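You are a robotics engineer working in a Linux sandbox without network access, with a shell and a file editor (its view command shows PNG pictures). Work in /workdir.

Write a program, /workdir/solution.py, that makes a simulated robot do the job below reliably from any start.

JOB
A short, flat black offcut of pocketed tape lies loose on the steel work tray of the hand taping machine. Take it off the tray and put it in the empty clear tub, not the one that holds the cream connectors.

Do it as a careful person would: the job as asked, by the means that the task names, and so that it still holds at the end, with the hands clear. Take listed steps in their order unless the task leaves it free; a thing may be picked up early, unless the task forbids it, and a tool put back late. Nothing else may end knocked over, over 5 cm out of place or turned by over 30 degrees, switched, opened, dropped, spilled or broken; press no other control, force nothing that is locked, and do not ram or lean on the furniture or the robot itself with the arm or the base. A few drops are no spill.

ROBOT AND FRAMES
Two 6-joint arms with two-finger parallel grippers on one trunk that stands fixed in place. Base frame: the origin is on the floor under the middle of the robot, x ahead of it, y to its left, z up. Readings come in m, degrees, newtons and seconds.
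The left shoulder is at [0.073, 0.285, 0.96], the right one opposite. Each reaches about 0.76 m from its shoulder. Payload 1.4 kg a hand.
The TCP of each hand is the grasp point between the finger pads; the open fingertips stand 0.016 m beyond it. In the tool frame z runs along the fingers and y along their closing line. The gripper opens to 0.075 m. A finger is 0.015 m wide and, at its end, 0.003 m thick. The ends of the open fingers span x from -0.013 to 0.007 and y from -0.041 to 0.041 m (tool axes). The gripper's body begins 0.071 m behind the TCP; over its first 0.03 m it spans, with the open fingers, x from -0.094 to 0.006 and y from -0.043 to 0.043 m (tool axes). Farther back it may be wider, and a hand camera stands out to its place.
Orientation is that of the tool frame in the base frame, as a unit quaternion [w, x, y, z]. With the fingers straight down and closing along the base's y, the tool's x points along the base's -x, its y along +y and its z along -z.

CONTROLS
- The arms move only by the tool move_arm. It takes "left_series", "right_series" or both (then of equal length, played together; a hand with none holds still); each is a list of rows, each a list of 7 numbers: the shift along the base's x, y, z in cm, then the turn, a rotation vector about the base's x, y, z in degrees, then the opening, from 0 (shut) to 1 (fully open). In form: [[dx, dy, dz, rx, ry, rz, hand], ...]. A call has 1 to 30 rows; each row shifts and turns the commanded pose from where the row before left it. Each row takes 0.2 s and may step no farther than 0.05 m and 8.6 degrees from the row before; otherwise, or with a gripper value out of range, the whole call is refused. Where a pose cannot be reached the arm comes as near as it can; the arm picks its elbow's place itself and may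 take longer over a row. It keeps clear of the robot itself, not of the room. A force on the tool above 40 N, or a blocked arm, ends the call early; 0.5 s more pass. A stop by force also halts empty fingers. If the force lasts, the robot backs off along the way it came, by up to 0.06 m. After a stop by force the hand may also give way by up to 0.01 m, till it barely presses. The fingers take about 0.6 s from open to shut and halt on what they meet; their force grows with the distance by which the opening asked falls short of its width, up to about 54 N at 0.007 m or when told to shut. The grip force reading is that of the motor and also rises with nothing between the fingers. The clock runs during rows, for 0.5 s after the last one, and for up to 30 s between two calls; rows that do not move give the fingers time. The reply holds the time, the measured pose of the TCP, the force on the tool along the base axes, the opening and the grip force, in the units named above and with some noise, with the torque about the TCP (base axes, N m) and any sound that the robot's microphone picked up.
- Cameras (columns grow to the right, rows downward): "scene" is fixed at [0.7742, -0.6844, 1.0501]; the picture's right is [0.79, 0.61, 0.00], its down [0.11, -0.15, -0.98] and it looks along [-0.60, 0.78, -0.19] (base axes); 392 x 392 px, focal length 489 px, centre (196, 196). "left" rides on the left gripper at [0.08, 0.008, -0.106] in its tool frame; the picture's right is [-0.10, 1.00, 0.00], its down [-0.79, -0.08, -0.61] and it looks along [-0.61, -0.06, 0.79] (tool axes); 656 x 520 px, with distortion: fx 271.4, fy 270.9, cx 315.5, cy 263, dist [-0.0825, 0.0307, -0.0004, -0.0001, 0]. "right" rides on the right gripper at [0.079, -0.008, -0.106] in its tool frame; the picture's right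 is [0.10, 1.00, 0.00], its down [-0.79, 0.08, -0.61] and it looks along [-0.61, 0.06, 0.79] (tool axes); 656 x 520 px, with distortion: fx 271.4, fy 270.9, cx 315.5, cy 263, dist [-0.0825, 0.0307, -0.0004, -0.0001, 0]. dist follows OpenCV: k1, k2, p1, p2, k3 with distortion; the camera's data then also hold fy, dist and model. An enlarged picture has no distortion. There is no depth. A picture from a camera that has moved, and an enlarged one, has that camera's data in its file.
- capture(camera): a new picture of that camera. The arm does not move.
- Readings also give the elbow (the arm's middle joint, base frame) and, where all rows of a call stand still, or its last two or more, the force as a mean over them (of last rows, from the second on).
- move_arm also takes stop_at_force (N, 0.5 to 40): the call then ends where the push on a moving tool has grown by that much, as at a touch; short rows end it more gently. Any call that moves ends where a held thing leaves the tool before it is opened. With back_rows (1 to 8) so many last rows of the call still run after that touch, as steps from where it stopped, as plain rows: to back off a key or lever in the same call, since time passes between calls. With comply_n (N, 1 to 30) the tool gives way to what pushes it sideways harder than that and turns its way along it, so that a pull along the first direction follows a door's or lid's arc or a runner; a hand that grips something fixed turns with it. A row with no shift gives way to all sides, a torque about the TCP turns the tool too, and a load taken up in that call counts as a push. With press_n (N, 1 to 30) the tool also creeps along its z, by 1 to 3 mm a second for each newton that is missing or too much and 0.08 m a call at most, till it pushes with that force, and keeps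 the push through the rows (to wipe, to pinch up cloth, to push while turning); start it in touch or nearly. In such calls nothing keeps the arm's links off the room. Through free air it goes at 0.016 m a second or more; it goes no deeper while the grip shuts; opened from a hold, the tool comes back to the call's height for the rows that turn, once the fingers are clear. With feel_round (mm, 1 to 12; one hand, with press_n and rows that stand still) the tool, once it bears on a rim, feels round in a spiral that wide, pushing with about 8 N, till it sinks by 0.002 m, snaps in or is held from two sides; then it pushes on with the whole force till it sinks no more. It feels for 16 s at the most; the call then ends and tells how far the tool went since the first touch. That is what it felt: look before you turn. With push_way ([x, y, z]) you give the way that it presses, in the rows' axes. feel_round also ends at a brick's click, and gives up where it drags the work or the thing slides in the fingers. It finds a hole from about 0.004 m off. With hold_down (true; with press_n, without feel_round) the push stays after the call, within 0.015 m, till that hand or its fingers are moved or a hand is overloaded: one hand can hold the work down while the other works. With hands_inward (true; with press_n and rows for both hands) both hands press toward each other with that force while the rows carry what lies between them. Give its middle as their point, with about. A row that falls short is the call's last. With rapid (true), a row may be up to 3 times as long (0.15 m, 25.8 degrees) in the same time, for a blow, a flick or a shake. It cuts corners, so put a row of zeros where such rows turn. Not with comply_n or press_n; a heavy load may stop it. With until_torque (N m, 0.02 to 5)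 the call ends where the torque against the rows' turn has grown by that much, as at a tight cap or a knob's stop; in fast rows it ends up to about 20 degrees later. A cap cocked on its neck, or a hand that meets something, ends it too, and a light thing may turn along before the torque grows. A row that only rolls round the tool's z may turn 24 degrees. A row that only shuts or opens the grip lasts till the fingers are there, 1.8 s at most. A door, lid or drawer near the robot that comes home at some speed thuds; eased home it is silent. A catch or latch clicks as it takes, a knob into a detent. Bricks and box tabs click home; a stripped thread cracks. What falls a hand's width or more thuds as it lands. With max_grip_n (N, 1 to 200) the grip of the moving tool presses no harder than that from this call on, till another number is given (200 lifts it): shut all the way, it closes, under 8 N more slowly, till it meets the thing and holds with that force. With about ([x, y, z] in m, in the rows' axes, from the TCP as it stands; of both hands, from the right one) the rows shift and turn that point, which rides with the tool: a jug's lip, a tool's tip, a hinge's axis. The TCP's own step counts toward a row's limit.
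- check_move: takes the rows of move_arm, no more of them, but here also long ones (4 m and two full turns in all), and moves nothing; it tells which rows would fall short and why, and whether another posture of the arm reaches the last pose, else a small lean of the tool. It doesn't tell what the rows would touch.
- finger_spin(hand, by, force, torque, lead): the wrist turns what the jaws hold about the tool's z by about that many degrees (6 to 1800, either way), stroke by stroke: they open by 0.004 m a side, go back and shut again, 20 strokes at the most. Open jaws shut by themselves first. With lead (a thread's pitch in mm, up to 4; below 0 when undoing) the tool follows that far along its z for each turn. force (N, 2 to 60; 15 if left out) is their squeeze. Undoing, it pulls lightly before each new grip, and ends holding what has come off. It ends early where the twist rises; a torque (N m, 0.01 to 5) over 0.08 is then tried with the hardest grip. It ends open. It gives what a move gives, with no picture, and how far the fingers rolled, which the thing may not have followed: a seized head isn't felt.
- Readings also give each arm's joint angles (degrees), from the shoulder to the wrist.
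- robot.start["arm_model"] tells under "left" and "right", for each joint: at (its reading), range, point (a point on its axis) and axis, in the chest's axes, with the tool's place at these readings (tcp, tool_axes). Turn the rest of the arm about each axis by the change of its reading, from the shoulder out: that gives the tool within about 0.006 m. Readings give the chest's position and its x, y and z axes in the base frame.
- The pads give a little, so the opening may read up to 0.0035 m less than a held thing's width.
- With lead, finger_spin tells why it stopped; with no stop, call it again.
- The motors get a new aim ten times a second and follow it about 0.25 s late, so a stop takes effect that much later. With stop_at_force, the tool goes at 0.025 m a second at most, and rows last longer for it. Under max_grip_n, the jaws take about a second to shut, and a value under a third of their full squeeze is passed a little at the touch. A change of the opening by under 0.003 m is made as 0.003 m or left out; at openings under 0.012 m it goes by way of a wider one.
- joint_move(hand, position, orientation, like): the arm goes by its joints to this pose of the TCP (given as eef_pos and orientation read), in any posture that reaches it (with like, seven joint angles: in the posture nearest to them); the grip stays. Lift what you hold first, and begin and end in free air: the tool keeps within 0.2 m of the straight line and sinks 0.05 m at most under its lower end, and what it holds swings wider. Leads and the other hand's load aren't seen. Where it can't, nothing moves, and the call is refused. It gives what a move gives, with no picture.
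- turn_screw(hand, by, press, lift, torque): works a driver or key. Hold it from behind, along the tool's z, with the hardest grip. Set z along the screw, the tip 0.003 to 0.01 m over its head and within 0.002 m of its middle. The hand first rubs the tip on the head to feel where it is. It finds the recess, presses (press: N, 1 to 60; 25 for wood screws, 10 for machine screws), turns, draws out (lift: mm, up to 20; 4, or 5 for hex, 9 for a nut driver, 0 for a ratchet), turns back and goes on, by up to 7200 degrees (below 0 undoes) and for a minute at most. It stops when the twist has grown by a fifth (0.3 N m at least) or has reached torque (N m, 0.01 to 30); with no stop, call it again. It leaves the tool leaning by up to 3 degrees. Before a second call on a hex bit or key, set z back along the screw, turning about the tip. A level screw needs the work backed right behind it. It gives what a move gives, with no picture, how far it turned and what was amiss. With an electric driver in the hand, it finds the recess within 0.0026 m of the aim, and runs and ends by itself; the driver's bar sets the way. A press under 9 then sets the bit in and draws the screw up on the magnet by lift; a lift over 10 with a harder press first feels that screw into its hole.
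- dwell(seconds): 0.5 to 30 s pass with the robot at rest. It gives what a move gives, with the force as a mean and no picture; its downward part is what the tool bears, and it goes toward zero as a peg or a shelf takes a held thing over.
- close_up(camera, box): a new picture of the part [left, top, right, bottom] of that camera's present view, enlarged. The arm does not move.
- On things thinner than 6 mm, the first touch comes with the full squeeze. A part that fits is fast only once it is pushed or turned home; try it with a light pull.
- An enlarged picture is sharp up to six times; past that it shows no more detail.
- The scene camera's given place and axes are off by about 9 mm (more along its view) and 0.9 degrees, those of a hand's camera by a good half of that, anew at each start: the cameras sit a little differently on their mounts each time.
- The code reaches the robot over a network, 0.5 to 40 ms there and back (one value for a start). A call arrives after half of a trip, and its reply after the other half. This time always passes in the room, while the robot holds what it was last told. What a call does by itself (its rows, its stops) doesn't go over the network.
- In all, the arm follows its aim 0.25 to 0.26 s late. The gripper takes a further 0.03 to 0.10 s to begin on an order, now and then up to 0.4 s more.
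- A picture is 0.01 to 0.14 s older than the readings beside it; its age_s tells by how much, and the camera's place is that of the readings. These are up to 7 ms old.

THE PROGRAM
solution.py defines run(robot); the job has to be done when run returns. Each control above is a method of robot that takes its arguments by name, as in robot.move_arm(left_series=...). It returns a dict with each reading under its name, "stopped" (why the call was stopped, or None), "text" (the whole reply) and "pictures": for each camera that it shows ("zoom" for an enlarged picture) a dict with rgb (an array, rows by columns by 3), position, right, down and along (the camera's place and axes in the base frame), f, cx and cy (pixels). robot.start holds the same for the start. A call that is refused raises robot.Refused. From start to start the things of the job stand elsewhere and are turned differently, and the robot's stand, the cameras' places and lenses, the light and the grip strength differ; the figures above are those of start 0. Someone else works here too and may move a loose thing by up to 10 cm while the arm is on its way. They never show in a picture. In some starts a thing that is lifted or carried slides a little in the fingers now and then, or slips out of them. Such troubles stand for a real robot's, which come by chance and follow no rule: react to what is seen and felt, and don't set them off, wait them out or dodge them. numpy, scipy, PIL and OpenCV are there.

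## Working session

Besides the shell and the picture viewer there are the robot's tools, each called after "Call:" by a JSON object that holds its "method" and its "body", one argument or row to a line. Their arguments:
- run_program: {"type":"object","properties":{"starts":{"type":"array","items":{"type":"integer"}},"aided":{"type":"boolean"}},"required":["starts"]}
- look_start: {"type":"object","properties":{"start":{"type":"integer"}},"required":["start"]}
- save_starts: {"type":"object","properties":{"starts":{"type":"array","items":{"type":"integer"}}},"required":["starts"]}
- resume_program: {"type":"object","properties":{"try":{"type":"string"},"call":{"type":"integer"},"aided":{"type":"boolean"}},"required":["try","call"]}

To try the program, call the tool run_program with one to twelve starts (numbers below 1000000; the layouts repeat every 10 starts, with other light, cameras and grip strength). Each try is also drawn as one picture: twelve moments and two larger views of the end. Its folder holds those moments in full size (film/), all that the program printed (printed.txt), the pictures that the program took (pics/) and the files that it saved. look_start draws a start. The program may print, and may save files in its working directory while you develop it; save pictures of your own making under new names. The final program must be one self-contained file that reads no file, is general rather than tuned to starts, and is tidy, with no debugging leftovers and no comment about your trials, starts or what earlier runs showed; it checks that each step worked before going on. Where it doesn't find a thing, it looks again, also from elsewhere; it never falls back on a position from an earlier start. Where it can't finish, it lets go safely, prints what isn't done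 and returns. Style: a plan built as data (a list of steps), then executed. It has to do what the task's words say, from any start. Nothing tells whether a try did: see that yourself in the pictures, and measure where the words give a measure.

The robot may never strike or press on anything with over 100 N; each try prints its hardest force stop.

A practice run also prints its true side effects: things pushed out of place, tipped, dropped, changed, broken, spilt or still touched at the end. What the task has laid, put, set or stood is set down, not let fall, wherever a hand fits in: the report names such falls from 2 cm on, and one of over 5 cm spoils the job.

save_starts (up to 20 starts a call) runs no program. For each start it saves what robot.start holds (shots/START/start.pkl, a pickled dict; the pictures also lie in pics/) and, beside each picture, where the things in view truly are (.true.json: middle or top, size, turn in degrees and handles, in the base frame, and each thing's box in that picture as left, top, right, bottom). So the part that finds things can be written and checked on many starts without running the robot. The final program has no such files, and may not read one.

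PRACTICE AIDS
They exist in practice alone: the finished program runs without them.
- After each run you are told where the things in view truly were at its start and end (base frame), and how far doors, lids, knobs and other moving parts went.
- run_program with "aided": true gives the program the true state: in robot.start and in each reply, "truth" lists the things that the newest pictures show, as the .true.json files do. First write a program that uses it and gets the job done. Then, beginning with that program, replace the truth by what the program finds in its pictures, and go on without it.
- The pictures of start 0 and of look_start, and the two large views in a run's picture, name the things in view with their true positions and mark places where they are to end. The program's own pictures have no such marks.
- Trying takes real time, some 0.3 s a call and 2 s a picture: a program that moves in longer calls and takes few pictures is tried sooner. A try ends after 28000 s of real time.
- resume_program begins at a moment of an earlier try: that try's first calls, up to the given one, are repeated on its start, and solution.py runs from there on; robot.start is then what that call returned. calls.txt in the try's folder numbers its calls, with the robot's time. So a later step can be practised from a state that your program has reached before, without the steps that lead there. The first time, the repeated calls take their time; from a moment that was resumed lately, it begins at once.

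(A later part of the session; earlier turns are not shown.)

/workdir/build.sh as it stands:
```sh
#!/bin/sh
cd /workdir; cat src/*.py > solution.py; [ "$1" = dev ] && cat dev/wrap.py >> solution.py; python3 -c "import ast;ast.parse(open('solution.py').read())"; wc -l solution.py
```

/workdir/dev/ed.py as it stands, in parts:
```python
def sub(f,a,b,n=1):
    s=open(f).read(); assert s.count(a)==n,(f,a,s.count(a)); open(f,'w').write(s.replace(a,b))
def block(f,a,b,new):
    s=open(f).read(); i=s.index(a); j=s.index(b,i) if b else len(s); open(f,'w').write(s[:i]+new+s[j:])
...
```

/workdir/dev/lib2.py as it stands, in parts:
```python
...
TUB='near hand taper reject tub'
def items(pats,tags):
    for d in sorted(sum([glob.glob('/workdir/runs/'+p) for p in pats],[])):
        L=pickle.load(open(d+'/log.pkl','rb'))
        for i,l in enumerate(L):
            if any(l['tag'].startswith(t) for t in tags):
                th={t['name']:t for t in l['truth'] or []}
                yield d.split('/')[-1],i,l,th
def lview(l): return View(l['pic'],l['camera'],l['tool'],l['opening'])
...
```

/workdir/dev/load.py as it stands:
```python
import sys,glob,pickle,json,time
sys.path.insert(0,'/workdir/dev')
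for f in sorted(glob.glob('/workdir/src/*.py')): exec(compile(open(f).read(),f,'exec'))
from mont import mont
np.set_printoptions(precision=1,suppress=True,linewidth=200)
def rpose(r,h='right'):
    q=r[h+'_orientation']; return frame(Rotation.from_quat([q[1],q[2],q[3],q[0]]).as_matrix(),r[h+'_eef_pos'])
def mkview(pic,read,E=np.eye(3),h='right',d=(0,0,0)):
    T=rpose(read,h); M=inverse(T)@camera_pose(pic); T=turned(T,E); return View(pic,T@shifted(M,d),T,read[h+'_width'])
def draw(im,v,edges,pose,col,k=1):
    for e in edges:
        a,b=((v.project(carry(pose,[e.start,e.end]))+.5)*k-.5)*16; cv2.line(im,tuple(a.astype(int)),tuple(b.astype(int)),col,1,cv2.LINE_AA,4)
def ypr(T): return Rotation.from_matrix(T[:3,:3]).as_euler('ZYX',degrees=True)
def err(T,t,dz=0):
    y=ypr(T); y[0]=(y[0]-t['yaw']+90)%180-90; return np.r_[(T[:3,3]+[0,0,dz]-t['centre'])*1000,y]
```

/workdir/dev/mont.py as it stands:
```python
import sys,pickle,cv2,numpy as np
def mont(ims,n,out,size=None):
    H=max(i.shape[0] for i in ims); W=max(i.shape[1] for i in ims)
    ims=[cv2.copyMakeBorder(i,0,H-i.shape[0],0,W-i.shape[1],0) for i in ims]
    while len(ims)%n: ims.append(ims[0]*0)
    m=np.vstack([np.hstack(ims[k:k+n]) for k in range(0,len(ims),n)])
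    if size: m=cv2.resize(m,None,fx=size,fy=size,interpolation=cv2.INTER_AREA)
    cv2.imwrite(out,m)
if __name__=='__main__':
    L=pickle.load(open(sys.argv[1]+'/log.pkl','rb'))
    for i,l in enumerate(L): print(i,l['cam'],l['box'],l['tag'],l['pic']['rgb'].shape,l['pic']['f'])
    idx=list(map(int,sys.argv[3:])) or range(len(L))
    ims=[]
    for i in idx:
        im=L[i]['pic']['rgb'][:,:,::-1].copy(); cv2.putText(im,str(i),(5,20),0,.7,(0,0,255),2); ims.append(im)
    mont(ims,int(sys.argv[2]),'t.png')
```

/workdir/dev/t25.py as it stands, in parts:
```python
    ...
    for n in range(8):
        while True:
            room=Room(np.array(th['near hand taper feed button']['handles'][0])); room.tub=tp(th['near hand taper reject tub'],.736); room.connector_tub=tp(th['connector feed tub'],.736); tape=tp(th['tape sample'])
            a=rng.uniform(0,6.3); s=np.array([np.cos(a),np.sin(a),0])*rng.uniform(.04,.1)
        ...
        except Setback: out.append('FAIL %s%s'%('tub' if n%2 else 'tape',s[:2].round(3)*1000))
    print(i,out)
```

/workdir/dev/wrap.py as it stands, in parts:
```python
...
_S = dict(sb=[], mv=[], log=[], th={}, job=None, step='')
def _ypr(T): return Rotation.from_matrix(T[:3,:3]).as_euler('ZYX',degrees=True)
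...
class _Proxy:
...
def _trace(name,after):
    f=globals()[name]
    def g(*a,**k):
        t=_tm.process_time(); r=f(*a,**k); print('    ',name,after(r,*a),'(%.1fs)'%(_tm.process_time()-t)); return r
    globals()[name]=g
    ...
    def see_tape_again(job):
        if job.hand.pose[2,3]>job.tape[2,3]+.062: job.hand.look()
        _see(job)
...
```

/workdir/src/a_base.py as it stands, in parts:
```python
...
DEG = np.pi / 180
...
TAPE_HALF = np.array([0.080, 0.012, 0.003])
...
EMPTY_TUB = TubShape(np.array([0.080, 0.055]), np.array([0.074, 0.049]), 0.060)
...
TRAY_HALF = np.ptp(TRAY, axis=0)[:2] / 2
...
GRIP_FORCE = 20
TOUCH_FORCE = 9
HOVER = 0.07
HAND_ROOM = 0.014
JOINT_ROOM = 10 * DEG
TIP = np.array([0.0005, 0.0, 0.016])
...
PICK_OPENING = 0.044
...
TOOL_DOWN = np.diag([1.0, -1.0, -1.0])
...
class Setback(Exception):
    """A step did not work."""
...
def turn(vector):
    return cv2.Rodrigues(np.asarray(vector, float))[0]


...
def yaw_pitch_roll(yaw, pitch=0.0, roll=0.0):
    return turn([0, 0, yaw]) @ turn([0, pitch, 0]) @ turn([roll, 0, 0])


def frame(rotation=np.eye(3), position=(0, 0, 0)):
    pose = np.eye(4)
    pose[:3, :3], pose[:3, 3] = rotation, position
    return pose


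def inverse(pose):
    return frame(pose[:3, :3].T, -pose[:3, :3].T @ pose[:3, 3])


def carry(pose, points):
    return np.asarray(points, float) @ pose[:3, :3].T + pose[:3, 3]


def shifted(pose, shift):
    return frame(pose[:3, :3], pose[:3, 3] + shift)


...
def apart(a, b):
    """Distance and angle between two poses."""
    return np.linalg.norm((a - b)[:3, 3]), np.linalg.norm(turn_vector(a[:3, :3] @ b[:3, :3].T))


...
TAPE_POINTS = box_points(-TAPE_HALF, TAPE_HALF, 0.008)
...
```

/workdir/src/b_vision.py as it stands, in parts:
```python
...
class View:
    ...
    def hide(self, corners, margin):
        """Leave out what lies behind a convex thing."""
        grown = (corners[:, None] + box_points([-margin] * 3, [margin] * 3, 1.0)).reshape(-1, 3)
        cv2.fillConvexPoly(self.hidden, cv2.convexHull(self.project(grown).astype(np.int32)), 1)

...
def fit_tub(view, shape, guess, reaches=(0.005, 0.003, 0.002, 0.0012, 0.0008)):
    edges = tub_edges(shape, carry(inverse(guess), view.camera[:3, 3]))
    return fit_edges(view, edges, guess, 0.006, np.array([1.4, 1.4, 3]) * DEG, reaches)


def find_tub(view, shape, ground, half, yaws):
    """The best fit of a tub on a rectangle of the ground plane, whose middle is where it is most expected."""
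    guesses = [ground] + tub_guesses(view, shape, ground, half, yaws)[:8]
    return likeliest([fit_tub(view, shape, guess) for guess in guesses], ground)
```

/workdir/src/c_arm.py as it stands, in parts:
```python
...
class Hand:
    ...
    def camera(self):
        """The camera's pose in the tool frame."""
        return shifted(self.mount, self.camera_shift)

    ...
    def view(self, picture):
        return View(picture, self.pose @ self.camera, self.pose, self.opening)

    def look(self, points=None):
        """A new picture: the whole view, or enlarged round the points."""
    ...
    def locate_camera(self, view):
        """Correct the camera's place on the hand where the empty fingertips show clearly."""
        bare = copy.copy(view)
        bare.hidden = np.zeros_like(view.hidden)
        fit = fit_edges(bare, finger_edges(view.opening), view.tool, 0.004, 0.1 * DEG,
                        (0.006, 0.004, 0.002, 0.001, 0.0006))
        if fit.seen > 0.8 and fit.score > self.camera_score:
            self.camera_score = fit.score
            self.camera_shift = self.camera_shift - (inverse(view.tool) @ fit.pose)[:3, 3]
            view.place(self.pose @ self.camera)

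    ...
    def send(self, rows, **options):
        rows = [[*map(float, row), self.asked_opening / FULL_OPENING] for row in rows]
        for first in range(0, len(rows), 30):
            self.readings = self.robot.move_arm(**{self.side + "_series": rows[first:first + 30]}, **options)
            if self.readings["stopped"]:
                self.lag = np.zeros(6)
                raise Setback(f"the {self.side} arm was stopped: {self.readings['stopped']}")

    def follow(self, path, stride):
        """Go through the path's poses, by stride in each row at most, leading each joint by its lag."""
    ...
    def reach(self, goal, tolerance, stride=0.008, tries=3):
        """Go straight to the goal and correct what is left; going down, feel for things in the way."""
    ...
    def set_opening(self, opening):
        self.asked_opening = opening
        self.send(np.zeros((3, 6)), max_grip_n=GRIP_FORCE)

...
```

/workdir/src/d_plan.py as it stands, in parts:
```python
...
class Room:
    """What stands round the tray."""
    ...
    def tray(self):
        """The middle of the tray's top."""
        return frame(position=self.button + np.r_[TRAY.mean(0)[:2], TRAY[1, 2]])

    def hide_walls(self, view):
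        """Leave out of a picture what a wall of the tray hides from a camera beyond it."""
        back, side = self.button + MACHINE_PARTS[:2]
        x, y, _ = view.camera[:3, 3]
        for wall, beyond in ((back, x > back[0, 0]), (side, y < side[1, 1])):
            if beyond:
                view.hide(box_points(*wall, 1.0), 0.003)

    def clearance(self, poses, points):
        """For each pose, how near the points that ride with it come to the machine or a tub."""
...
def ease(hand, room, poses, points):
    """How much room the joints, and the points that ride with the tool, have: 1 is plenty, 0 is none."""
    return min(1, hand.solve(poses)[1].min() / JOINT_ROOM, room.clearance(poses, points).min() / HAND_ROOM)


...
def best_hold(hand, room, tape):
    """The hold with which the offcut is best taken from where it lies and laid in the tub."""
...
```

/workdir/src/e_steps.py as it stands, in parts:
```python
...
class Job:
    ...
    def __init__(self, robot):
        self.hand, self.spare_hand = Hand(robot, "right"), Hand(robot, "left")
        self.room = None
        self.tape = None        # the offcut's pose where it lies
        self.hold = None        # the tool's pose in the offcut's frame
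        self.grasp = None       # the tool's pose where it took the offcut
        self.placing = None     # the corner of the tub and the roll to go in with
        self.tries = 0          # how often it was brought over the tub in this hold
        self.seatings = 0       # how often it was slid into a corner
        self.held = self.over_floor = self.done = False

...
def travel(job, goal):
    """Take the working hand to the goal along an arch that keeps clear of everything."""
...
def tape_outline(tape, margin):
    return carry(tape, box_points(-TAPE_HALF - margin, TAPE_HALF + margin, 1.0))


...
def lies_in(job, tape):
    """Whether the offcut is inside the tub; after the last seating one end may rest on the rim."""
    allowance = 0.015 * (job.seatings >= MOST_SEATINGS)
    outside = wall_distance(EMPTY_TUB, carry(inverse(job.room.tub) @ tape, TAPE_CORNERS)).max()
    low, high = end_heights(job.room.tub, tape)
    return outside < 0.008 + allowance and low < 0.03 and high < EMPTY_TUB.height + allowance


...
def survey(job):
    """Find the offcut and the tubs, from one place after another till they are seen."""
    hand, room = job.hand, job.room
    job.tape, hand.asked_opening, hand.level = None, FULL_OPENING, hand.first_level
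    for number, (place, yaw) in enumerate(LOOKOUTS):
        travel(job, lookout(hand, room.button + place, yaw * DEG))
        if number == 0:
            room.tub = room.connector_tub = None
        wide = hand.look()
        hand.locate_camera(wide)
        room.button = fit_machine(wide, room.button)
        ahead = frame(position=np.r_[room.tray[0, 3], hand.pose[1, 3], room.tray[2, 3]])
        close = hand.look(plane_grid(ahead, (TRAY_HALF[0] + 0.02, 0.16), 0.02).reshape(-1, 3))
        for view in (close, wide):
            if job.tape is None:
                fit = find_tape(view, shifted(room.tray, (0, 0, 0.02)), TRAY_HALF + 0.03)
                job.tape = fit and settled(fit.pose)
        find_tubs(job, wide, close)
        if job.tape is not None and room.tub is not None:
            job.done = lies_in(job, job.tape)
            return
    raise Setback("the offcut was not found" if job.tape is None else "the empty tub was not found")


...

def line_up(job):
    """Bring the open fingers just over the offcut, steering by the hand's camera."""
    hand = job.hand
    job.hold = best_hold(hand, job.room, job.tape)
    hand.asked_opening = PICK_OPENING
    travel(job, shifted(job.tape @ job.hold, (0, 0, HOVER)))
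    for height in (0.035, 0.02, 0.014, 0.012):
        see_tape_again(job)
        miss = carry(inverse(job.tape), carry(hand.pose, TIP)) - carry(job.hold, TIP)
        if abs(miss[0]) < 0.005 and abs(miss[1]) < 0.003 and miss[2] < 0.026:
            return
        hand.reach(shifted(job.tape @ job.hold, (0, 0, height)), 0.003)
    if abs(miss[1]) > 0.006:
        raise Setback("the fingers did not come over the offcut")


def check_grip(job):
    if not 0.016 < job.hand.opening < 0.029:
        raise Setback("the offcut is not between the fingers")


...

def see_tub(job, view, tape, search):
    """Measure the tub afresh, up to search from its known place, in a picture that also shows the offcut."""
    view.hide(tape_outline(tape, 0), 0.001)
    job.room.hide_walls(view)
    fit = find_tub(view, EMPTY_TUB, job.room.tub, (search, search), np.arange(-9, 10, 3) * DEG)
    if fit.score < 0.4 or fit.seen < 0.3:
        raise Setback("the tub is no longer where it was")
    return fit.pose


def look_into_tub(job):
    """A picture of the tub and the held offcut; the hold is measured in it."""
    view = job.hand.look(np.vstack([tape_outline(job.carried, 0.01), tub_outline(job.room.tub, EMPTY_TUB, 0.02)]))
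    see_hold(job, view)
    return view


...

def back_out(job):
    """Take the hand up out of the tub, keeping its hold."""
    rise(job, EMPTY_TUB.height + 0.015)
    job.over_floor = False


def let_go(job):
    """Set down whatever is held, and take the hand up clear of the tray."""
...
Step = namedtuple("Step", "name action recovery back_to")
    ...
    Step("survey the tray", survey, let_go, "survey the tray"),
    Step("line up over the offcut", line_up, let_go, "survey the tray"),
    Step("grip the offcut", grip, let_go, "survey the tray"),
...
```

View /workdir/runs/012_start58/film.png

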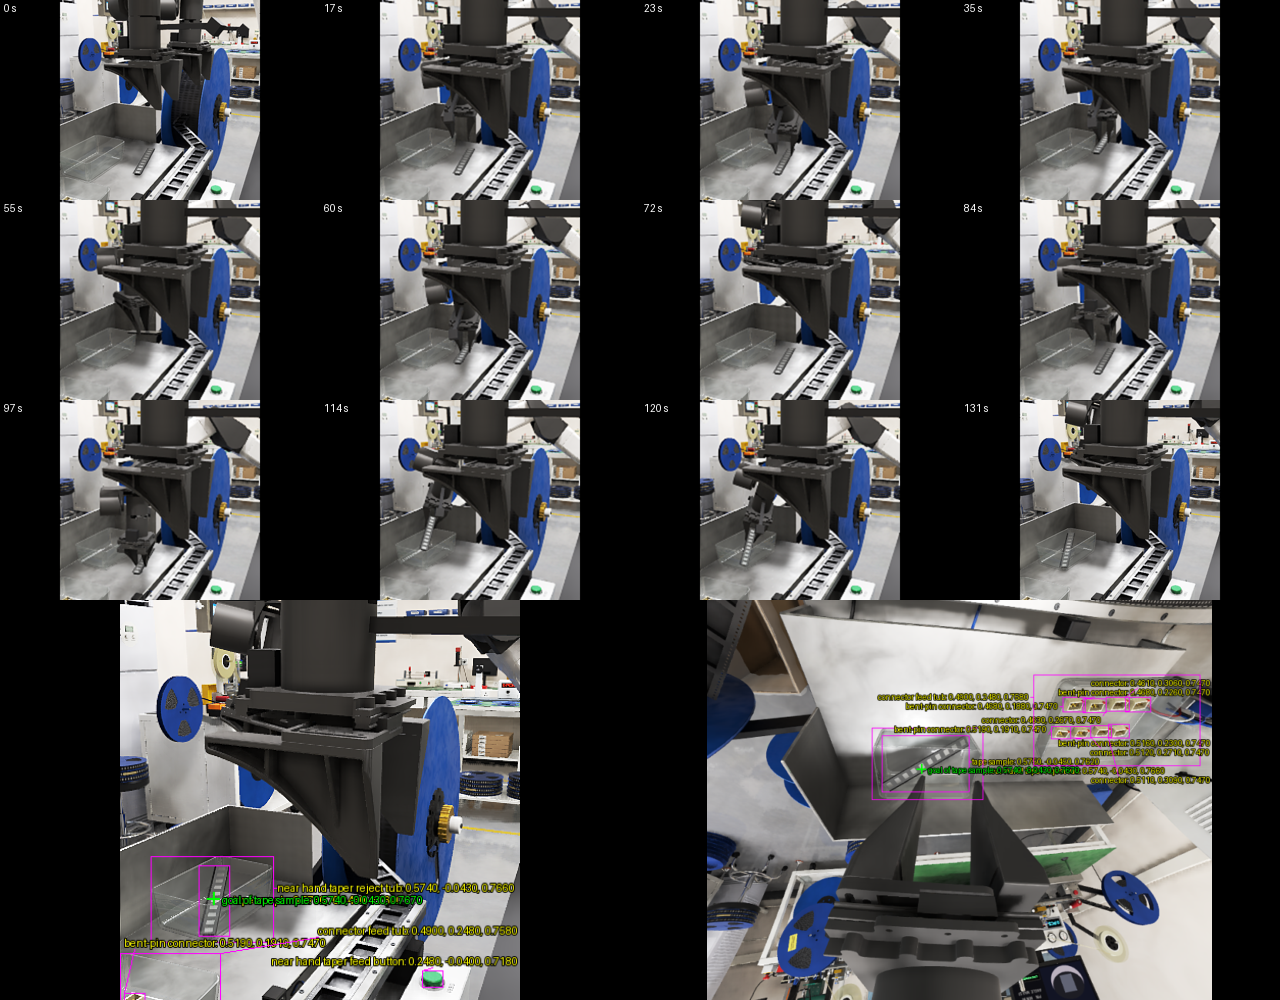

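View /workdir/t.png

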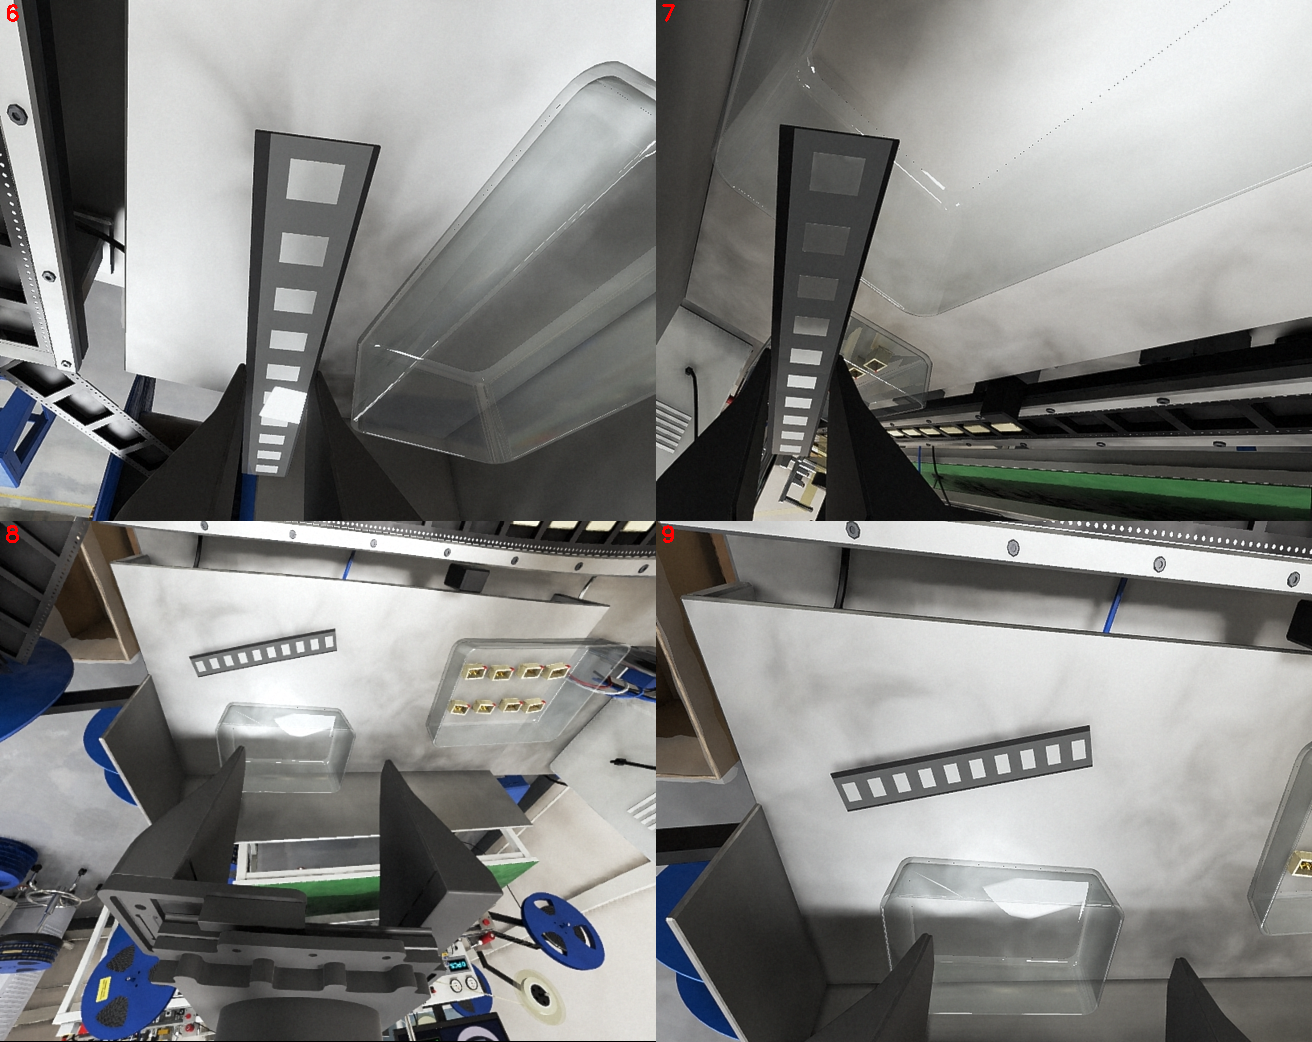

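```bash
cd /workdir; cat dev/t4.py; cat dev/lib2.py | head -40; python3 - <<'E'
import pickle,numpy as np,glob
for d in sorted(glob.glob('runs/012_*'))+sorted(glob.glob('runs/011_*')):
    L=pickle.load(open(d+'/log.pkl','rb')); last={}
    for i,e in enumerate(L):
        for t in e['truth'] or []:
            if t['name'] in('tape sample','near hand taper reject tub'):
                c=np.array(t['centre'])
                if t['name'] in last and np.linalg.norm((c-last[t['name']][0])[:2])>.015 and not (t['name']=='tape sample' and (e['held'] or 'check' in e['tag'])): print(d,t['name'],last[t['name']][1],i,e['tag'],((c-last[t['name']][0])*1000).round(),t['yaw']-last[t['name']][2])
                last[t['name']]=(c,i,t['yaw'])
E
```

```text
exec(open('/workdir/dev/load.py').read())
class R: pass
def things(i):
    th={}
    for c in ['scene','right','left']:
        for t in json.load(open(f'shots/{i}/pics/000_{c}.true.json'))['things']: th.setdefault(t['name'],t)
    return th
def tp(t,z=None):
    c=list(t['centre']); c[2]=z or c[2]; return frame(turn([0,0,t['yaw']*DEG]),c)
if __name__=='__main__':
  for i in range(10):
    r=R(); r.start=pickle.load(open(f'shots/{i}/start.pkl','rb')); th=things(i)
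    for side in ('right',):
        h=Hand(r,side); room=Room(np.array(th['near hand taper feed button']['handles'][0])); room.tub=tp(th['near hand taper reject tub'],.736); room.connector_tub=tp(th['connector feed tub'],.736)
        tape=tp(th['tape sample']); t0=time.time()
        try: H=best_hold(h,room,tape)
        except Setback as e: print(i,side,e); continue
        g=tape@H; t1=time.time()
        tt=like(tape,g); hold=inverse(tt)@g; sc,corner,roll=best_placing(h,room,hold,-1)
        way=[room.tub@tape_in_tub(corner,roll,s)@hold for s in (ABOVE,INSIDE,SEATED)]
        print(i,'%.1fs'%(t1-t0),'off %.0f'%(carry(hold,TIP)[0]*1000),'p',ypr(hold)[1].round(),'gyaw',(ypr(g)[0]%360-180).round(),'place %.2f'%sc,'yaw',(ypr(way[-1])[0]%360-180).round(),'roll %.0f'%(roll/DEG),'slack',(h.solve([g]+way)[1]/DEG).round(),'clear',(room.clearance([g],h.skin(PICK_OPENING))*1000).round(),(room.clearance(way,h.skin(RELEASE_OPENING))*1000).round(),'cam %.0f'%(((way[1]@h.camera)[2,3]-.796)*1000))
exec(open('/workdir/dev/load.py').read())
TUB='near hand taper reject tub'
def items(pats,tags):
    for d in sorted(sum([glob.glob('/workdir/runs/'+p) for p in pats],[])):
        L=pickle.load(open(d+'/log.pkl','rb'))
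        for i,l in enumerate(L):
            if any(l['tag'].startswith(t) for t in tags):
                th={t['name']:t for t in l['truth'] or []}
                yield d.split('/')[-1],i,l,th
def lview(l): return View(l['pic'],l['camera'],l['tool'],l['opening'])
def heldtape(l,v):
    g=l['tool']@inverse(l['hold']); f=find_tape(v,g,(.11,.03))
    return f and like(f.pose,g)
def relerr(tub,tape,th):
    """error of believed tub relative to tape: along tape, lateral (tub centre), z, yaw, lateral at the high end"""
    et=err(tape,th['tape sample']); eb=err(tub,th[TUB],.03)
    a=unit(tape[:3,0]*(1,1,0)); n=np.cross((0,0,1),a)
    dy=eb[3]-et[3]
    # a common yaw error turns the offset between them
    off=(np.array(th[TUB]['centre'])-th['tape sample']['centre'])*1000
    d=eb[:3]-et[:3]-np.cross((0,0,et[3]*DEG),off)
    return np.array([d@a,d@n,d[2],dy,d@n-dy*DEG*90])
def truetub(l,tape,th):
    et=err(tape,th['tape sample']); t=th[TUB]
    R=turn((0,0,et[3]*DEG)); off=np.array(t['centre'])-th['tape sample']['centre']
    return frame(R@turn((0,0,t['yaw']*DEG)),tape[:3,3]+R@off-(0,0,.03))
def enh(v):
    g=np.log(v.grey+25); g=cv2.GaussianBlur(g,(0,0),1.0); h=g-cv2.GaussianBlur(g,(0,0),10)
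    return cv2.cvtColor(np.clip(128+h*1200,0,255).astype(np.uint8),cv2.COLOR_GRAY2BGR)
import os
def dataset():
    if os.path.exists('/workdir/dev/sight.pkl'): return pickle.load(open('/workdir/dev/sight.pkl','rb'))
    D=[]
    for d,i,l,th in items(['011*','012*'],['carry','extra','lower']):
        if TUB not in th or 'tape sample' not in th: continue
        v=lview(l); tape=heldtape(l,v)
        if tape is None: continue
        D.append((d,i,l,th,tape))
    pickle.dump(D,open('/workdir/dev/sight.pkl','wb')); return D
def prep(l,tape):
runs/012_start54 near hand taper reject tub 2 3 line up over the offcut [ 0. 30.  0.] 0.0
runs/012_start56 tape sample 3 4 line up over the offcut [21. 21.  0.] 1.0
runs/012_start58 near hand taper reject tub 2 3 line up over the offcut [  0. -68.   0.] 0.0
runs/012_start58 tape sample 7 8 survey the tray [-108.  -96. -106.] -191.0
runs/011_start42 near hand taper reject tub 11 12 seat it under the rim [-9. 12.  0.] 0.0
runs/011_start43 tape sample 4 5 line up over the offcut [ 22. -70.   0.] 1.0
```

```bash
cd /workdir; cat dev/load.py; cat > dev/t26.py <<'E'
exec(open('/workdir/dev/lib2.py').read())
ims=[]
for d,i,l,th in items(['011*'],['line up']):
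    if l['box'] is not None or TUB not in th: continue
    v=lview(l); v.hide(tape_outline(l['tape'],0),.002); room=Room(l['button']); room.hide_walls(v)
    out=[]
    for s in ((0,0,0),(0,.04,0),(.03,-.06,0),(0,.09,0)):
        g=shifted(l['tub'],s); t=time.time()
        f=find_tub(v,EMPTY_TUB,g,(.11,.11),np.arange(-9,10,3)*DEG); f0=fit_tub(v,EMPTY_TUB,g)
        out.append('%s %.2f %.2f (%.2f %.2f)'%(err(f.pose,th[TUB],.03)[:4].round(),f.score,f.seen,f0.score,f0.seen))
    print(d,i,*out,sep=' | '); ims.append(cv2.cvtColor(v.rgb,cv2.COLOR_RGB2BGR))
ims=ims[:6]
cv2.imwrite('t.png',cv2.resize(np.vstack([np.hstack(ims[:3]),np.hstack(ims[3:6])]),None,fx=.7,fy=.7,interpolation=cv2.INTER_AREA))
E
python3 dev/t26.py
```

```text
import sys,glob,pickle,json,time
sys.path.insert(0,'/workdir/dev')
for f in sorted(glob.glob('/workdir/src/*.py')): exec(compile(open(f).read(),f,'exec'))
from mont import mont
np.set_printoptions(precision=1,suppress=True,linewidth=200)
def rpose(r,h='right'):
    q=r[h+'_orientation']; return frame(Rotation.from_quat([q[1],q[2],q[3],q[0]]).as_matrix(),r[h+'_eef_pos'])
def mkview(pic,read,E=np.eye(3),h='right',d=(0,0,0)):
    T=rpose(read,h); M=inverse(T)@camera_pose(pic); T=turned(T,E); return View(pic,T@shifted(M,d),T,read[h+'_width'])
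def draw(im,v,edges,pose,col,k=1):
    for e in edges:
        a,b=((v.project(carry(pose,[e.start,e.end]))+.5)*k-.5)*16; cv2.line(im,tuple(a.astype(int)),tuple(b.astype(int)),col,1,cv2.LINE_AA,4)
def ypr(T): return Rotation.from_matrix(T[:3,:3]).as_euler('ZYX',degrees=True)
def err(T,t,dz=0):
    y=ypr(T); y[0]=(y[0]-t['yaw']+90)%180-90; return np.r_[(T[:3,3]+[0,0,dz]-t['centre'])*1000,y]
011_start41 | 3 | [ 5. 13. -5. -1.] 0.60 0.37 (0.59 0.36) | [ 5. 13. -5.  0.] 0.58 0.36 (0.34 0.43) | [ 4. 12. -4. -1.] 0.60 0.37 (0.13 0.06) | [ 5. 13. -5.  0.] 0.58 0.36 (0.22 0.57)
011_start42 | 3 | [-0.  2.  8. -1.] 0.63 0.65 (0.62 0.65) | [-0.  2.  8. -1.] 0.63 0.65 (0.41 0.52) | [-0.  2.  8. -1.] 0.63 0.65 (0.31 0.68) | [-1.  2.  8. -1.] 0.63 0.65 (0.12 0.31)
011_start43 | 3 | [ 7.  9.  1. -0.] 0.67 0.62 (0.66 0.60) | [ 7.  9.  1. -0.] 0.67 0.62 (0.47 0.62) | [ 7.  9.  1. -0.] 0.67 0.62 (0.13 0.38) | [ 7.  9.  1. -0.] 0.67 0.62 (0.25 0.72)
011_start43 | 9 | [ 7.  2.  1. -0.] 0.50 0.80 (0.50 0.80) | [ 7.  2.  1. -0.] 0.50 0.80 (0.28 0.78) | [ 7.  2.  1. -0.] 0.50 0.80 (0.14 0.60) | [ 7.  2.  1. -0.] 0.50 0.80 (0.16 0.68)
011_start44 | 3 | [-3. -4.  7.  2.] 0.69 0.54 (0.69 0.54) | [-3. -4.  7.  2.] 0.69 0.54 (0.25 0.61) | [-3. -3.  6.  2.] 0.70 0.54 (0.13 0.29) | [-3. -4.  7.  2.] 0.69 0.54 (0.13 0.65)
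011_start45 | 3 | [ 0. 10. -0.  1.] 0.65 0.64 (0.65 0.61) | [ 0. 10. -0.  1.] 0.65 0.64 (0.31 0.62) | [ 0. 10.  0.  1.] 0.65 0.64 (0.17 0.44) | [ 0. 10. -0.  1.] 0.65 0.64 (0.24 0.51)
011_start48 | 3 | [-0. -7. -6.  0.] 0.56 0.57 (0.55 0.57) | [-0. -7. -6.  0.] 0.55 0.57 (0.29 0.43) | [ 0. -7. -7.  0.] 0.55 0.57 (0.19 0.78) | [-0. -7. -6.  0.] 0.55 0.57 (0.10 0.24)
```

```bash
cd /workdir; python3 - <<'E'
s=open('dev/t25.py').read()
s=s.replace("        while True:\n","        for attempt in range(200):\n").replace("        try:\n            H","        if attempt==199: out.append('nofree'); continue\n        try:\n            H")
s=s.replace("print(i,out)","print(i,out,flush=True)")
open('dev/t25.py','w').write(s)
E
(OMP_NUM_THREADS=1 timeout 400 python3 -u dev/t25.py 1 > a.txt 2>&1 &  OMP_NUM_THREADS=1 timeout 400 python3 -u dev/t25.py 2 > b.txt 2>&1; wait); cat a.txt b.txt | cut -c1-260
```

```text
0 ['nofree', 'nofree', 'nofree', 'nofree', 'nofree', 'nofree', 'nofree', 'nofree']
1 ['tub[-50.  54.] place 0.48 clear 6']
2 ['nofree', 'nofree', 'nofree', 'tub[-58.  12.] place -0.06 clear 2', 'nofree', 'tub[-47.   2.] place 0.46 clear 5']
3 ['nofree', 'nofree', 'nofree', 'tape[43. -5.] place -0.08 clear 1', 'nofree']
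4 ['FAIL tub[-31. -27.]', 'FAIL tape[ 37. -65.]', 'tub[-26. -42.] place 0.46 clear 5', 'tub[-26. -32.] place 0.33 clear 2']
5 ['nofree', 'FAIL tub[-14.  47.]', 'nofree', 'FAIL tub[-17.  40.]', 'nofree', 'FAIL tub[-25.  60.]', 'nofree', 'FAIL tub[-25.  59.]']
6 ['tape[ 35. -21.] place 0.62 clear 3', 'nofree', 'nofree', 'tape[23. 33.] place 0.94 clear 3', 'nofree', 'tape[ 52. -82.] place -0.00 clear 2', 'nofree']
7 ['nofree', 'nofree', 'nofree', 'nofree']
8 ['tape[-10. -41.] place 0.29 clear 30', 'tub[-16. -98.] place 0.70 clear 5', 'tape[10. 76.] place 0.15 clear 1', 'tub[-19. -52.] place 0.17 clear 3', 'tape[-19.  48.] place 0.29 clear 24', 'FAIL tub[-30. -50.]', 'tape[ 3. 54.] place 0.25 clear 6', 'FAIL tub[
9 ['nofree', 'nofree', 'nofree', 'nofree']
0 ['nofree', 'nofree', 'nofree', 'nofree', 'nofree', 'nofree', 'nofree', 'nofree']
1 []
2 ['nofree', 'tub[-66.  32.] place 0.17 clear 7', 'nofree', 'tub[-75.  34.] place 0.46 clear 5', 'nofree', 'nofree']
3 ['tape[ 30. -27.] place 0.37 clear 6', 'nofree', 'tape[41.  3.] place -0.06 clear 3', 'nofree', 'nofree', 'nofree']
4 ['FAIL tape[ 28. -37.]', 'FAIL tub[-29. -28.]', 'tub[-30.  29.] place 0.16 clear 1']
5 ['nofree', 'tub[-6. 46.] place 0.33 clear 3', 'nofree', 'tub[-9. 50.] place 0.26 clear 1', 'nofree', 'FAIL tub[-26.  40.]', 'nofree', 'tub[-10.  44.] place -0.07 clear 2']
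6 ['FAIL tape[ 59. -73.]', 'nofree', 'tape[ 42. -59.] place 0.28 clear 5', 'nofree', 'nofree', 'nofree']
7 ['nofree', 'nofree', 'nofree', 'nofree']
8 ['tape[-27. -32.] place 0.29 clear 30', 'tape[-19.  78.] place 0.29 clear 25', 'tub[-3. 41.] place 0.21 clear 23', 'tape[-33.  38.] place 0.29 clear 29', 'tape[-37.  36.] place 0.29 clear 26', 'tub[-23.  38.] place 0.29 clear 11']
9 ['nofree', 'tape[ 45. -30.] place 0.70 clear 5', 'nofree', 'nofree', 'nofree']
```

```bash
cd /workdir; rm -rf src_v3; cp -r src src_v3; cat dev/ed.py; python3 - <<'E'
exec(open('dev/ed.py').read())
sub(A,"TOUCH_FORCE = 9\n","TOUCH_FORCE = 9\nDRAG_FORCE = 4\nDRAG_LENGTH = 0.04\n")
s=open(D).read()
s+='''

def best_drag(hand, room, tape):
    """For an offcut that lies hemmed in: the shut fingers' pose on its back, and the shift that frees it."""
    def room_after(shift):
        on_tray = np.abs(tape[:3, 3] + shift - room.tray[:3, 3]) < (*(TRAY_HALF - 0.035), 0.018)
        return room.clearance([shifted(tape, shift)], TAPE_POINTS)[0] * on_tray.all()

    shift = max((turn([0, 0, angle]) @ (DRAG_LENGTH, 0, 0) for angle in np.arange(0, 360, 15) * DEG), key=room_after)
    skin, rated = hand.skin(0), []
    for end, offset, roll in itertools.product((0, np.pi), (0, -0.015, 0.015), np.arange(-24, 25, 8) * DEG):
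        press = frame(yaw_pitch_roll(end, 0, roll) @ TOOL_DOWN, (offset, 0, TAPE_HALF[2])) @ frame(position=-TIP)
        way = [shifted(tape @ press, step) for step in ((0, 0, HOVER), 0, shift)]
        rated.append((ease(hand, room, way, skin) - 0.5 * abs(roll) - 10 * abs(offset), press))
    score, press = max(rated, key=lambda pair: pair[0])
    if score < -0.1 or room_after(shift) < room_after(0) + 0.01:
        raise Setback("the offcut cannot be drawn to a freer place")
    return press, shift
'''
open(D,'w').write(s)
block(S,'def line_up(job):','def check_grip','''def choose_hold(job):
    job.hold = best_hold(job.hand, job.room, job.tape)
    job.hand.asked_opening = PICK_OPENING


def approach(job):
    """Go to hover over the offcut; unless two surveys agree on the tub, see that it has stayed."""
    travel(job, shifted(job.tape @ job.hold, (0, 0, HOVER)))
    if not job.tub_confirmed:
        fit = search_tub(job, job.hand.look(), job.tape, 0.11)
        if fit is not None and apart(fit, job.room.tub)[0] > 0.025:
            raise Setback("the tub has moved")


def line_up(job):
    """Bring the fingers just over their place at the offcut, steering by the hand's camera."""
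    hand = job.hand
    for height in (0.035, 0.02, 0.014, 0.012):
        see_tape_again(job)
        miss = carry(inverse(job.tape), carry(hand.pose, TIP)) - carry(job.hold, TIP)
        if abs(miss[0]) < 0.005 and abs(miss[1]) < 0.003 and miss[2] < 0.026:
            return
        hand.reach(shifted(job.tape @ job.hold, (0, 0, height)), 0.003)
    if abs(miss[1]) > 0.006:
        raise Setback("the fingers did not come over the offcut")


''')
block(S,'def see_tub(job','def look_into_tub','''def search_tub(job, view, tape, search):
    """The tub's pose, up to search from its known place, in a picture that also shows the offcut; or None."""
    view.hide(tape_outline(tape, 0), 0.001)
    job.room.hide_walls(view)
    fit = find_tub(view, EMPTY_TUB, job.room.tub, (search, search), np.arange(-9, 10, 3) * DEG)
    return fit.pose if fit.score > 0.4 and fit.seen > 0.3 else None


def see_tub(job, view, tape, search):
    tub = search_tub(job, view, tape, search)
    if tub is None:
        raise Setback("the tub is no longer where it was")
    return tub


''')
sub(S,'''def back_out(job):''','''def draw_clear(job):
    """Slide a hemmed-in offcut along the tray under the shut fingertips, to where it can be gripped."""
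    hand = job.hand
    job.hold, shift = best_drag(hand, job.room, job.tape)
    hand.set_opening(0)
    try:
        approach(job)
        line_up(job)
        hand.follow([job.tape @ job.hold], 0.004)
        rows = [np.zeros(6)] * 6 + [np.r_[100 * shift, 0, 0, 0] / 10] * 10 + [np.zeros(6)] * 2
        hand.send(rows, press_n=DRAG_FORCE, push_way=[0, 0, -1])
    finally:
        let_go(job)


def back_out(job):''')
sub(S,'''    Step("line up over the offcut", line_up,''','''    Step("choose a hold", choose_hold, draw_clear, "survey the tray"),
    Step("approach the offcut", approach, let_go, "survey the tray"),
    Step("line up over the offcut", line_up,''')
sub(S,"        self.held = self.over_floor = self.done = False","        self.tub_confirmed = self.held = self.over_floor = self.done = False")
sub(S,'''    hand, room = job.hand, job.room
    job.tape, hand.asked_opening''','''    hand, room, last_tub = job.hand, job.room, job.room.tub
    job.tape, hand.asked_opening''')
sub(S,'''            job.done = lies_in(job, job.tape)
''','''            job.tub_confirmed = last_tub is not None and apart(last_tub, room.tub)[0] < 0.015
            job.done = lies_in(job, job.tape)
''')
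sub(C,"        if fit.seen > 0.8 and fit.score > self.camera_score:","        if view.opening > 0.03 and fit.seen > 0.8 and fit.score > self.camera_score:")
w=open(W).read()
w=w.replace("_J=Job\n",'''_trace('best_drag',lambda r,*a:(r[0][:3,3]*1000,_ypr(r[0]),r[1]*1000))
HEM=0
if HEM:
    _bd=best_drag; _ch=choose_hold
    def _toward(hand,room,tape):
        c=lambda s:room.clearance([shifted(tape,s)],TAPE_POINTS+(0,0,.055))[0]
        s=np.zeros(3)
        while c(s)>HEM/1000: s[0]+=.001
        skin,rated=hand.skin(0),[]
        for end,roll in itertools.product((0,np.pi),np.arange(-24,25,8)*DEG):
            press=frame(yaw_pitch_roll(end,0,roll)@TOOL_DOWN,(0,0,TAPE_HALF[2]))@frame(position=-TIP)
            rated.append((ease(hand,room,[shifted(tape@press,k) for k in ((0,0,HOVER),0,s)],skin)-.5*abs(roll),press))
        print('HEM',s*1000); return max(rated,key=lambda p:p[0])[1],s
    def choose_hold(job):
        global best_drag
        if not _S.get('hemmed'):
            _S['hemmed']=1; best_drag=_toward; raise Setback('hem in')
        best_drag=_bd; print('GAP',job.room.clearance([job.tape],TAPE_POINTS+(0,0,.055))*1000); _ch(job)
    PLAN=[s._replace(action=choose_hold) if s.action is _ch else s for s in PLAN]
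_J=Job
''')
open(W,'w').write(w)
E
sed -i 's/^HEM=0/HEM=5/' dev/wrap.py; ./build.sh dev
```

```text
def sub(f,a,b,n=1):
    s=open(f).read(); assert s.count(a)==n,(f,a,s.count(a)); open(f,'w').write(s.replace(a,b))
def block(f,a,b,new):
    s=open(f).read(); i=s.index(a); j=s.index(b,i) if b else len(s); open(f,'w').write(s[:i]+new+s[j:])
A='src/a_base.py'; B='src/b_vision.py'; D='src/d_plan.py'; S='src/e_steps.py'; C='src/c_arm.py'; W='dev/wrap.py'
1379 solution.py
```

Call:
{"method": "run_program", "body": {
  "starts": [64,65],
  "aided": true
}}

```text
start 64: the program ran to its end; ended at 136 s after 66 calls; force stops 0; side effects: none; picture: runs/013_start64/film.png
truly, at the start (base frame, m): tape sample middle [0.45, -0.093, 0.739], turned -90.0 degrees; near hand taper reject tub middle [0.567, -0.099, 0.766], turned 104.0 degrees; near hand taper feed button middle [0.248, -0.09, 0.718], slid to -0.0 (shut 0.0, open 0.004); bent-pin connector middle [0.468, 0.057, 0.747], turned -83.0 degrees; bent-pin connector middle [0.468, 0.095, 0.747], turned -84.0 degrees; connector middle [0.463, 0.136, 0.747], turned -84.0 degrees; connector feed tub middle [0.49, 0.117, 0.758], turned -86.0 degrees; connector middle [0.461, 0.175, 0.747], turned -77.0 degrees; bent-pin connector middle [0.519, 0.06, 0.747], turned -95.0 degrees; bent-pin connector middle [0.516, 0.099, 0.747], turned -91.0 degrees; connector middle [0.512, 0.14, 0.747], turned -86.0 degrees; connector middle [0.511, 0.178, 0.747], turned -77.0 degrees
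truly, at the end (base frame, m): tape sample middle [0.567, -0.101, 0.762], turned 75.0 degrees; near hand taper reject tub middle [0.566, -0.102, 0.766], turned 104.0 degrees; bent-pin connector middle [0.468, 0.057, 0.747], turned -83.0 degrees; bent-pin connector middle [0.519, 0.06, 0.747], turned -95.0 degrees; bent-pin connector middle [0.468, 0.095, 0.747], turned -84.0 degrees; bent-pin connector middle [0.516, 0.099, 0.747], turned -91.0 degrees; connector feed tub middle [0.49, 0.117, 0.758], turned -86.0 degrees; near hand taper feed button middle [0.248, -0.09, 0.718], slid to -0.0 (shut 0.0, open 0.004); connector middle [0.463, 0.136, 0.747], turned -84.0 degrees; connector middle [0.512, 0.14, 0.747], turned -86.0 degrees; connector middle [0.461, 0.175, 0.747], turned -77.0 degrees; connector middle [0.511, 0.178, 0.747], turned -77.0 degrees; near hand taper sealing head middle [0.33, 0.58, 0.774], slid to -0.0 (shut 0.0, open 0.011)
truly, parts that move: near hand taper feed button slides from 0 (shut) to 4 (open) mm: -0 at the start, -0 to -0 on the way, -0 at the end; near hand taper sealing head slides from 0 (shut) to 11 (open) mm: -0 at the start, -0 to -0 on the way, -0 at the end
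release it
      mv r 3 t=126.7 cmd [0. 0. 0.] [0. 0. 0.] pos [570.3 -73.1 785.9] F [-6.3, -2.1, 2.4] w 34.3 0.0  
      mv r 9 t=129.0 cmd [ 3.4  1.6 83.8] [ 0.5 -1.  -0. ] pos [567.6 -75.  846.4] F [0.4, 0.1, -1.5] w 34.3 0.1  
      mv r 4 t=130.4 cmd [ 2.7  1.9 11.8] [ 0.5 -1.2 -0.1] pos [571.1 -72.2 859.8] F [4.3, 1.9, -0.6] w 34.3 0.0  
== check that it lies in the tub
    pic 23 [112, 0, 637, 416]
     find_tape ('err[ 3.9 -2.3 -3.9  0.3 13.8  1. ] true tilt 14', '0.70 0.70') (0.4s)
     find_tub ('err[ 3.  -3.8 -3.1  0.4  0.3  0.2] true tilt 0', '0.55 0.68') (0.5s)
     see_tub err[ 3.  -3.8 -3.1  0.4  0.3  0.2] true tilt 0 (0.5s)
     lies_in (np.True_, 'low wall -0.7 z 3.0 | high wall -0.6 z 41.2..47.4 | ypr [150.9  13.8   1. ]') (0.0s)
      mv r 19 t=135.8 cmd [-133.1  -28.6   91.9] [  1.3  28.1 -72.5] pos [ 439.3 -100.5  955.3] F [1.6, -0.1, -0.5] w 34.3 0.2  
Done: the offcut lies in the empty tub.
SETBACKS ['hem in', 'no hold on the offcut leaves the hand enough room']

start 65: the program ran to its end; ended at 134 s after 72 calls; force stops 0; side effects: none; picture: runs/013_start65/film.png
truly, at the start (base frame, m): tape sample middle [0.464, -0.087, 0.739], turned -105.0 degrees; near hand taper reject tub middle [0.579, -0.079, 0.766], turned -101.0 degrees; near hand taper feed button middle [0.248, -0.04, 0.718], slid to -0.0 (shut 0.0, open 0.004); bent-pin connector middle [0.468, 0.114, 0.747], turned -83.0 degrees; bent-pin connector middle [0.468, 0.152, 0.747], turned -84.0 degrees; connector middle [0.463, 0.193, 0.747], turned -84.0 degrees; connector feed tub middle [0.49, 0.174, 0.758], turned -86.0 degrees; bent-pin connector middle [0.519, 0.117, 0.747], turned -95.0 degrees; connector middle [0.461, 0.232, 0.747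], turned -77.0 degrees; bent-pin connector middle [0.516, 0.156, 0.747], turned -91.0 degrees; connector middle [0.512, 0.197, 0.747], turned -86.0 degrees; connector middle [0.511, 0.235, 0.747], turned -77.0 degrees
truly, at the end (base frame, m): tape sample middle [0.577, -0.081, 0.762], turned -131.0 degrees; near hand taper reject tub middle [0.576, -0.082, 0.766], turned -101.0 degrees; bent-pin connector middle [0.468, 0.114, 0.747], turned -83.0 degrees; bent-pin connector middle [0.519, 0.117, 0.747], turned -95.0 degrees; bent-pin connector middle [0.468, 0.152, 0.747], turned -84.0 degrees; bent-pin connector middle [0.516, 0.156, 0.747], turned -91.0 degrees; connector feed tub middle [0.49, 0.174, 0.758], turned -86.0 degrees; near hand taper feed button middle [0.248, -0.04, 0.718], slid to -0.0 (shut 0.0, open 0.004); connector middle [0.463, 0.193, 0.747], turned -84.0 degrees; connector middle [0.512, 0.197, 0.747], turned -86.0 degrees; connector middle [0.461, 0.232, 0.747], turned -77.0 degrees; connector middle [0.511, 0.235, 0.747], turned -77.0 degrees
truly, parts that move: near hand taper feed button slides from 0 (shut) to 4 (open) mm: -0 at the start, -0 to -0 on the way, -0 at the end
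== release it
      mv r 3 t=126.1 cmd [0. 0. 0.] [0. 0. 0.] pos [577.  -70.2 790.2] F [-1.3, -1.0, 2.7] w 33.9 0.1  
      mv r 8 t=128.2 cmd [ 2.9  1.4 78. ] [ 0.5 -1.  -0. ] pos [572.8 -71.4 843.6] F [0.3, -0.3, -1.7] w 33.9 0.1  
      mv r 4 t=129.6 cmd [ 4.4  0.7 14.1] [ 0.6 -1.2 -0.1] pos [577.3 -70.1 861.4] F [0.8, -0.2, -1.9] w 33.9 0.0  
== check that it lies in the tub
    pic 23 [115, 0, 512, 314]
     find_tape ('err[ 5.4  5.3  6.   1.1 14.2 -0.9] true tilt 14', '0.67 0.86') (0.4s)
     find_tub ('err[ 4.1  5.4  5.8  0.6 -0.  -0.3] true tilt 0', '0.60 0.74') (0.6s)
     see_tub err[ 4.1  5.4  5.8  0.6 -0.  -0.3] true tilt 0 (0.6s)
     lies_in (np.True_, 'low wall -0.6 z 3.5 | high wall -0.4 z 42.7..48.9 | ypr [150.5  14.2  -0.9]') (0.0s)
      mv r 16 t=134.4 cmd [-137.1   41.7   94.1] [  8.9  27.  -45.9] pos [445.1 -28.3 961. ] F [5.8, 3.2, 1.3] w 33.9 0.2  
Done: the offcut lies in the empty tub.
SETBACKS ['hem in', 'no hold on the offcut leaves the hand enough room']
```

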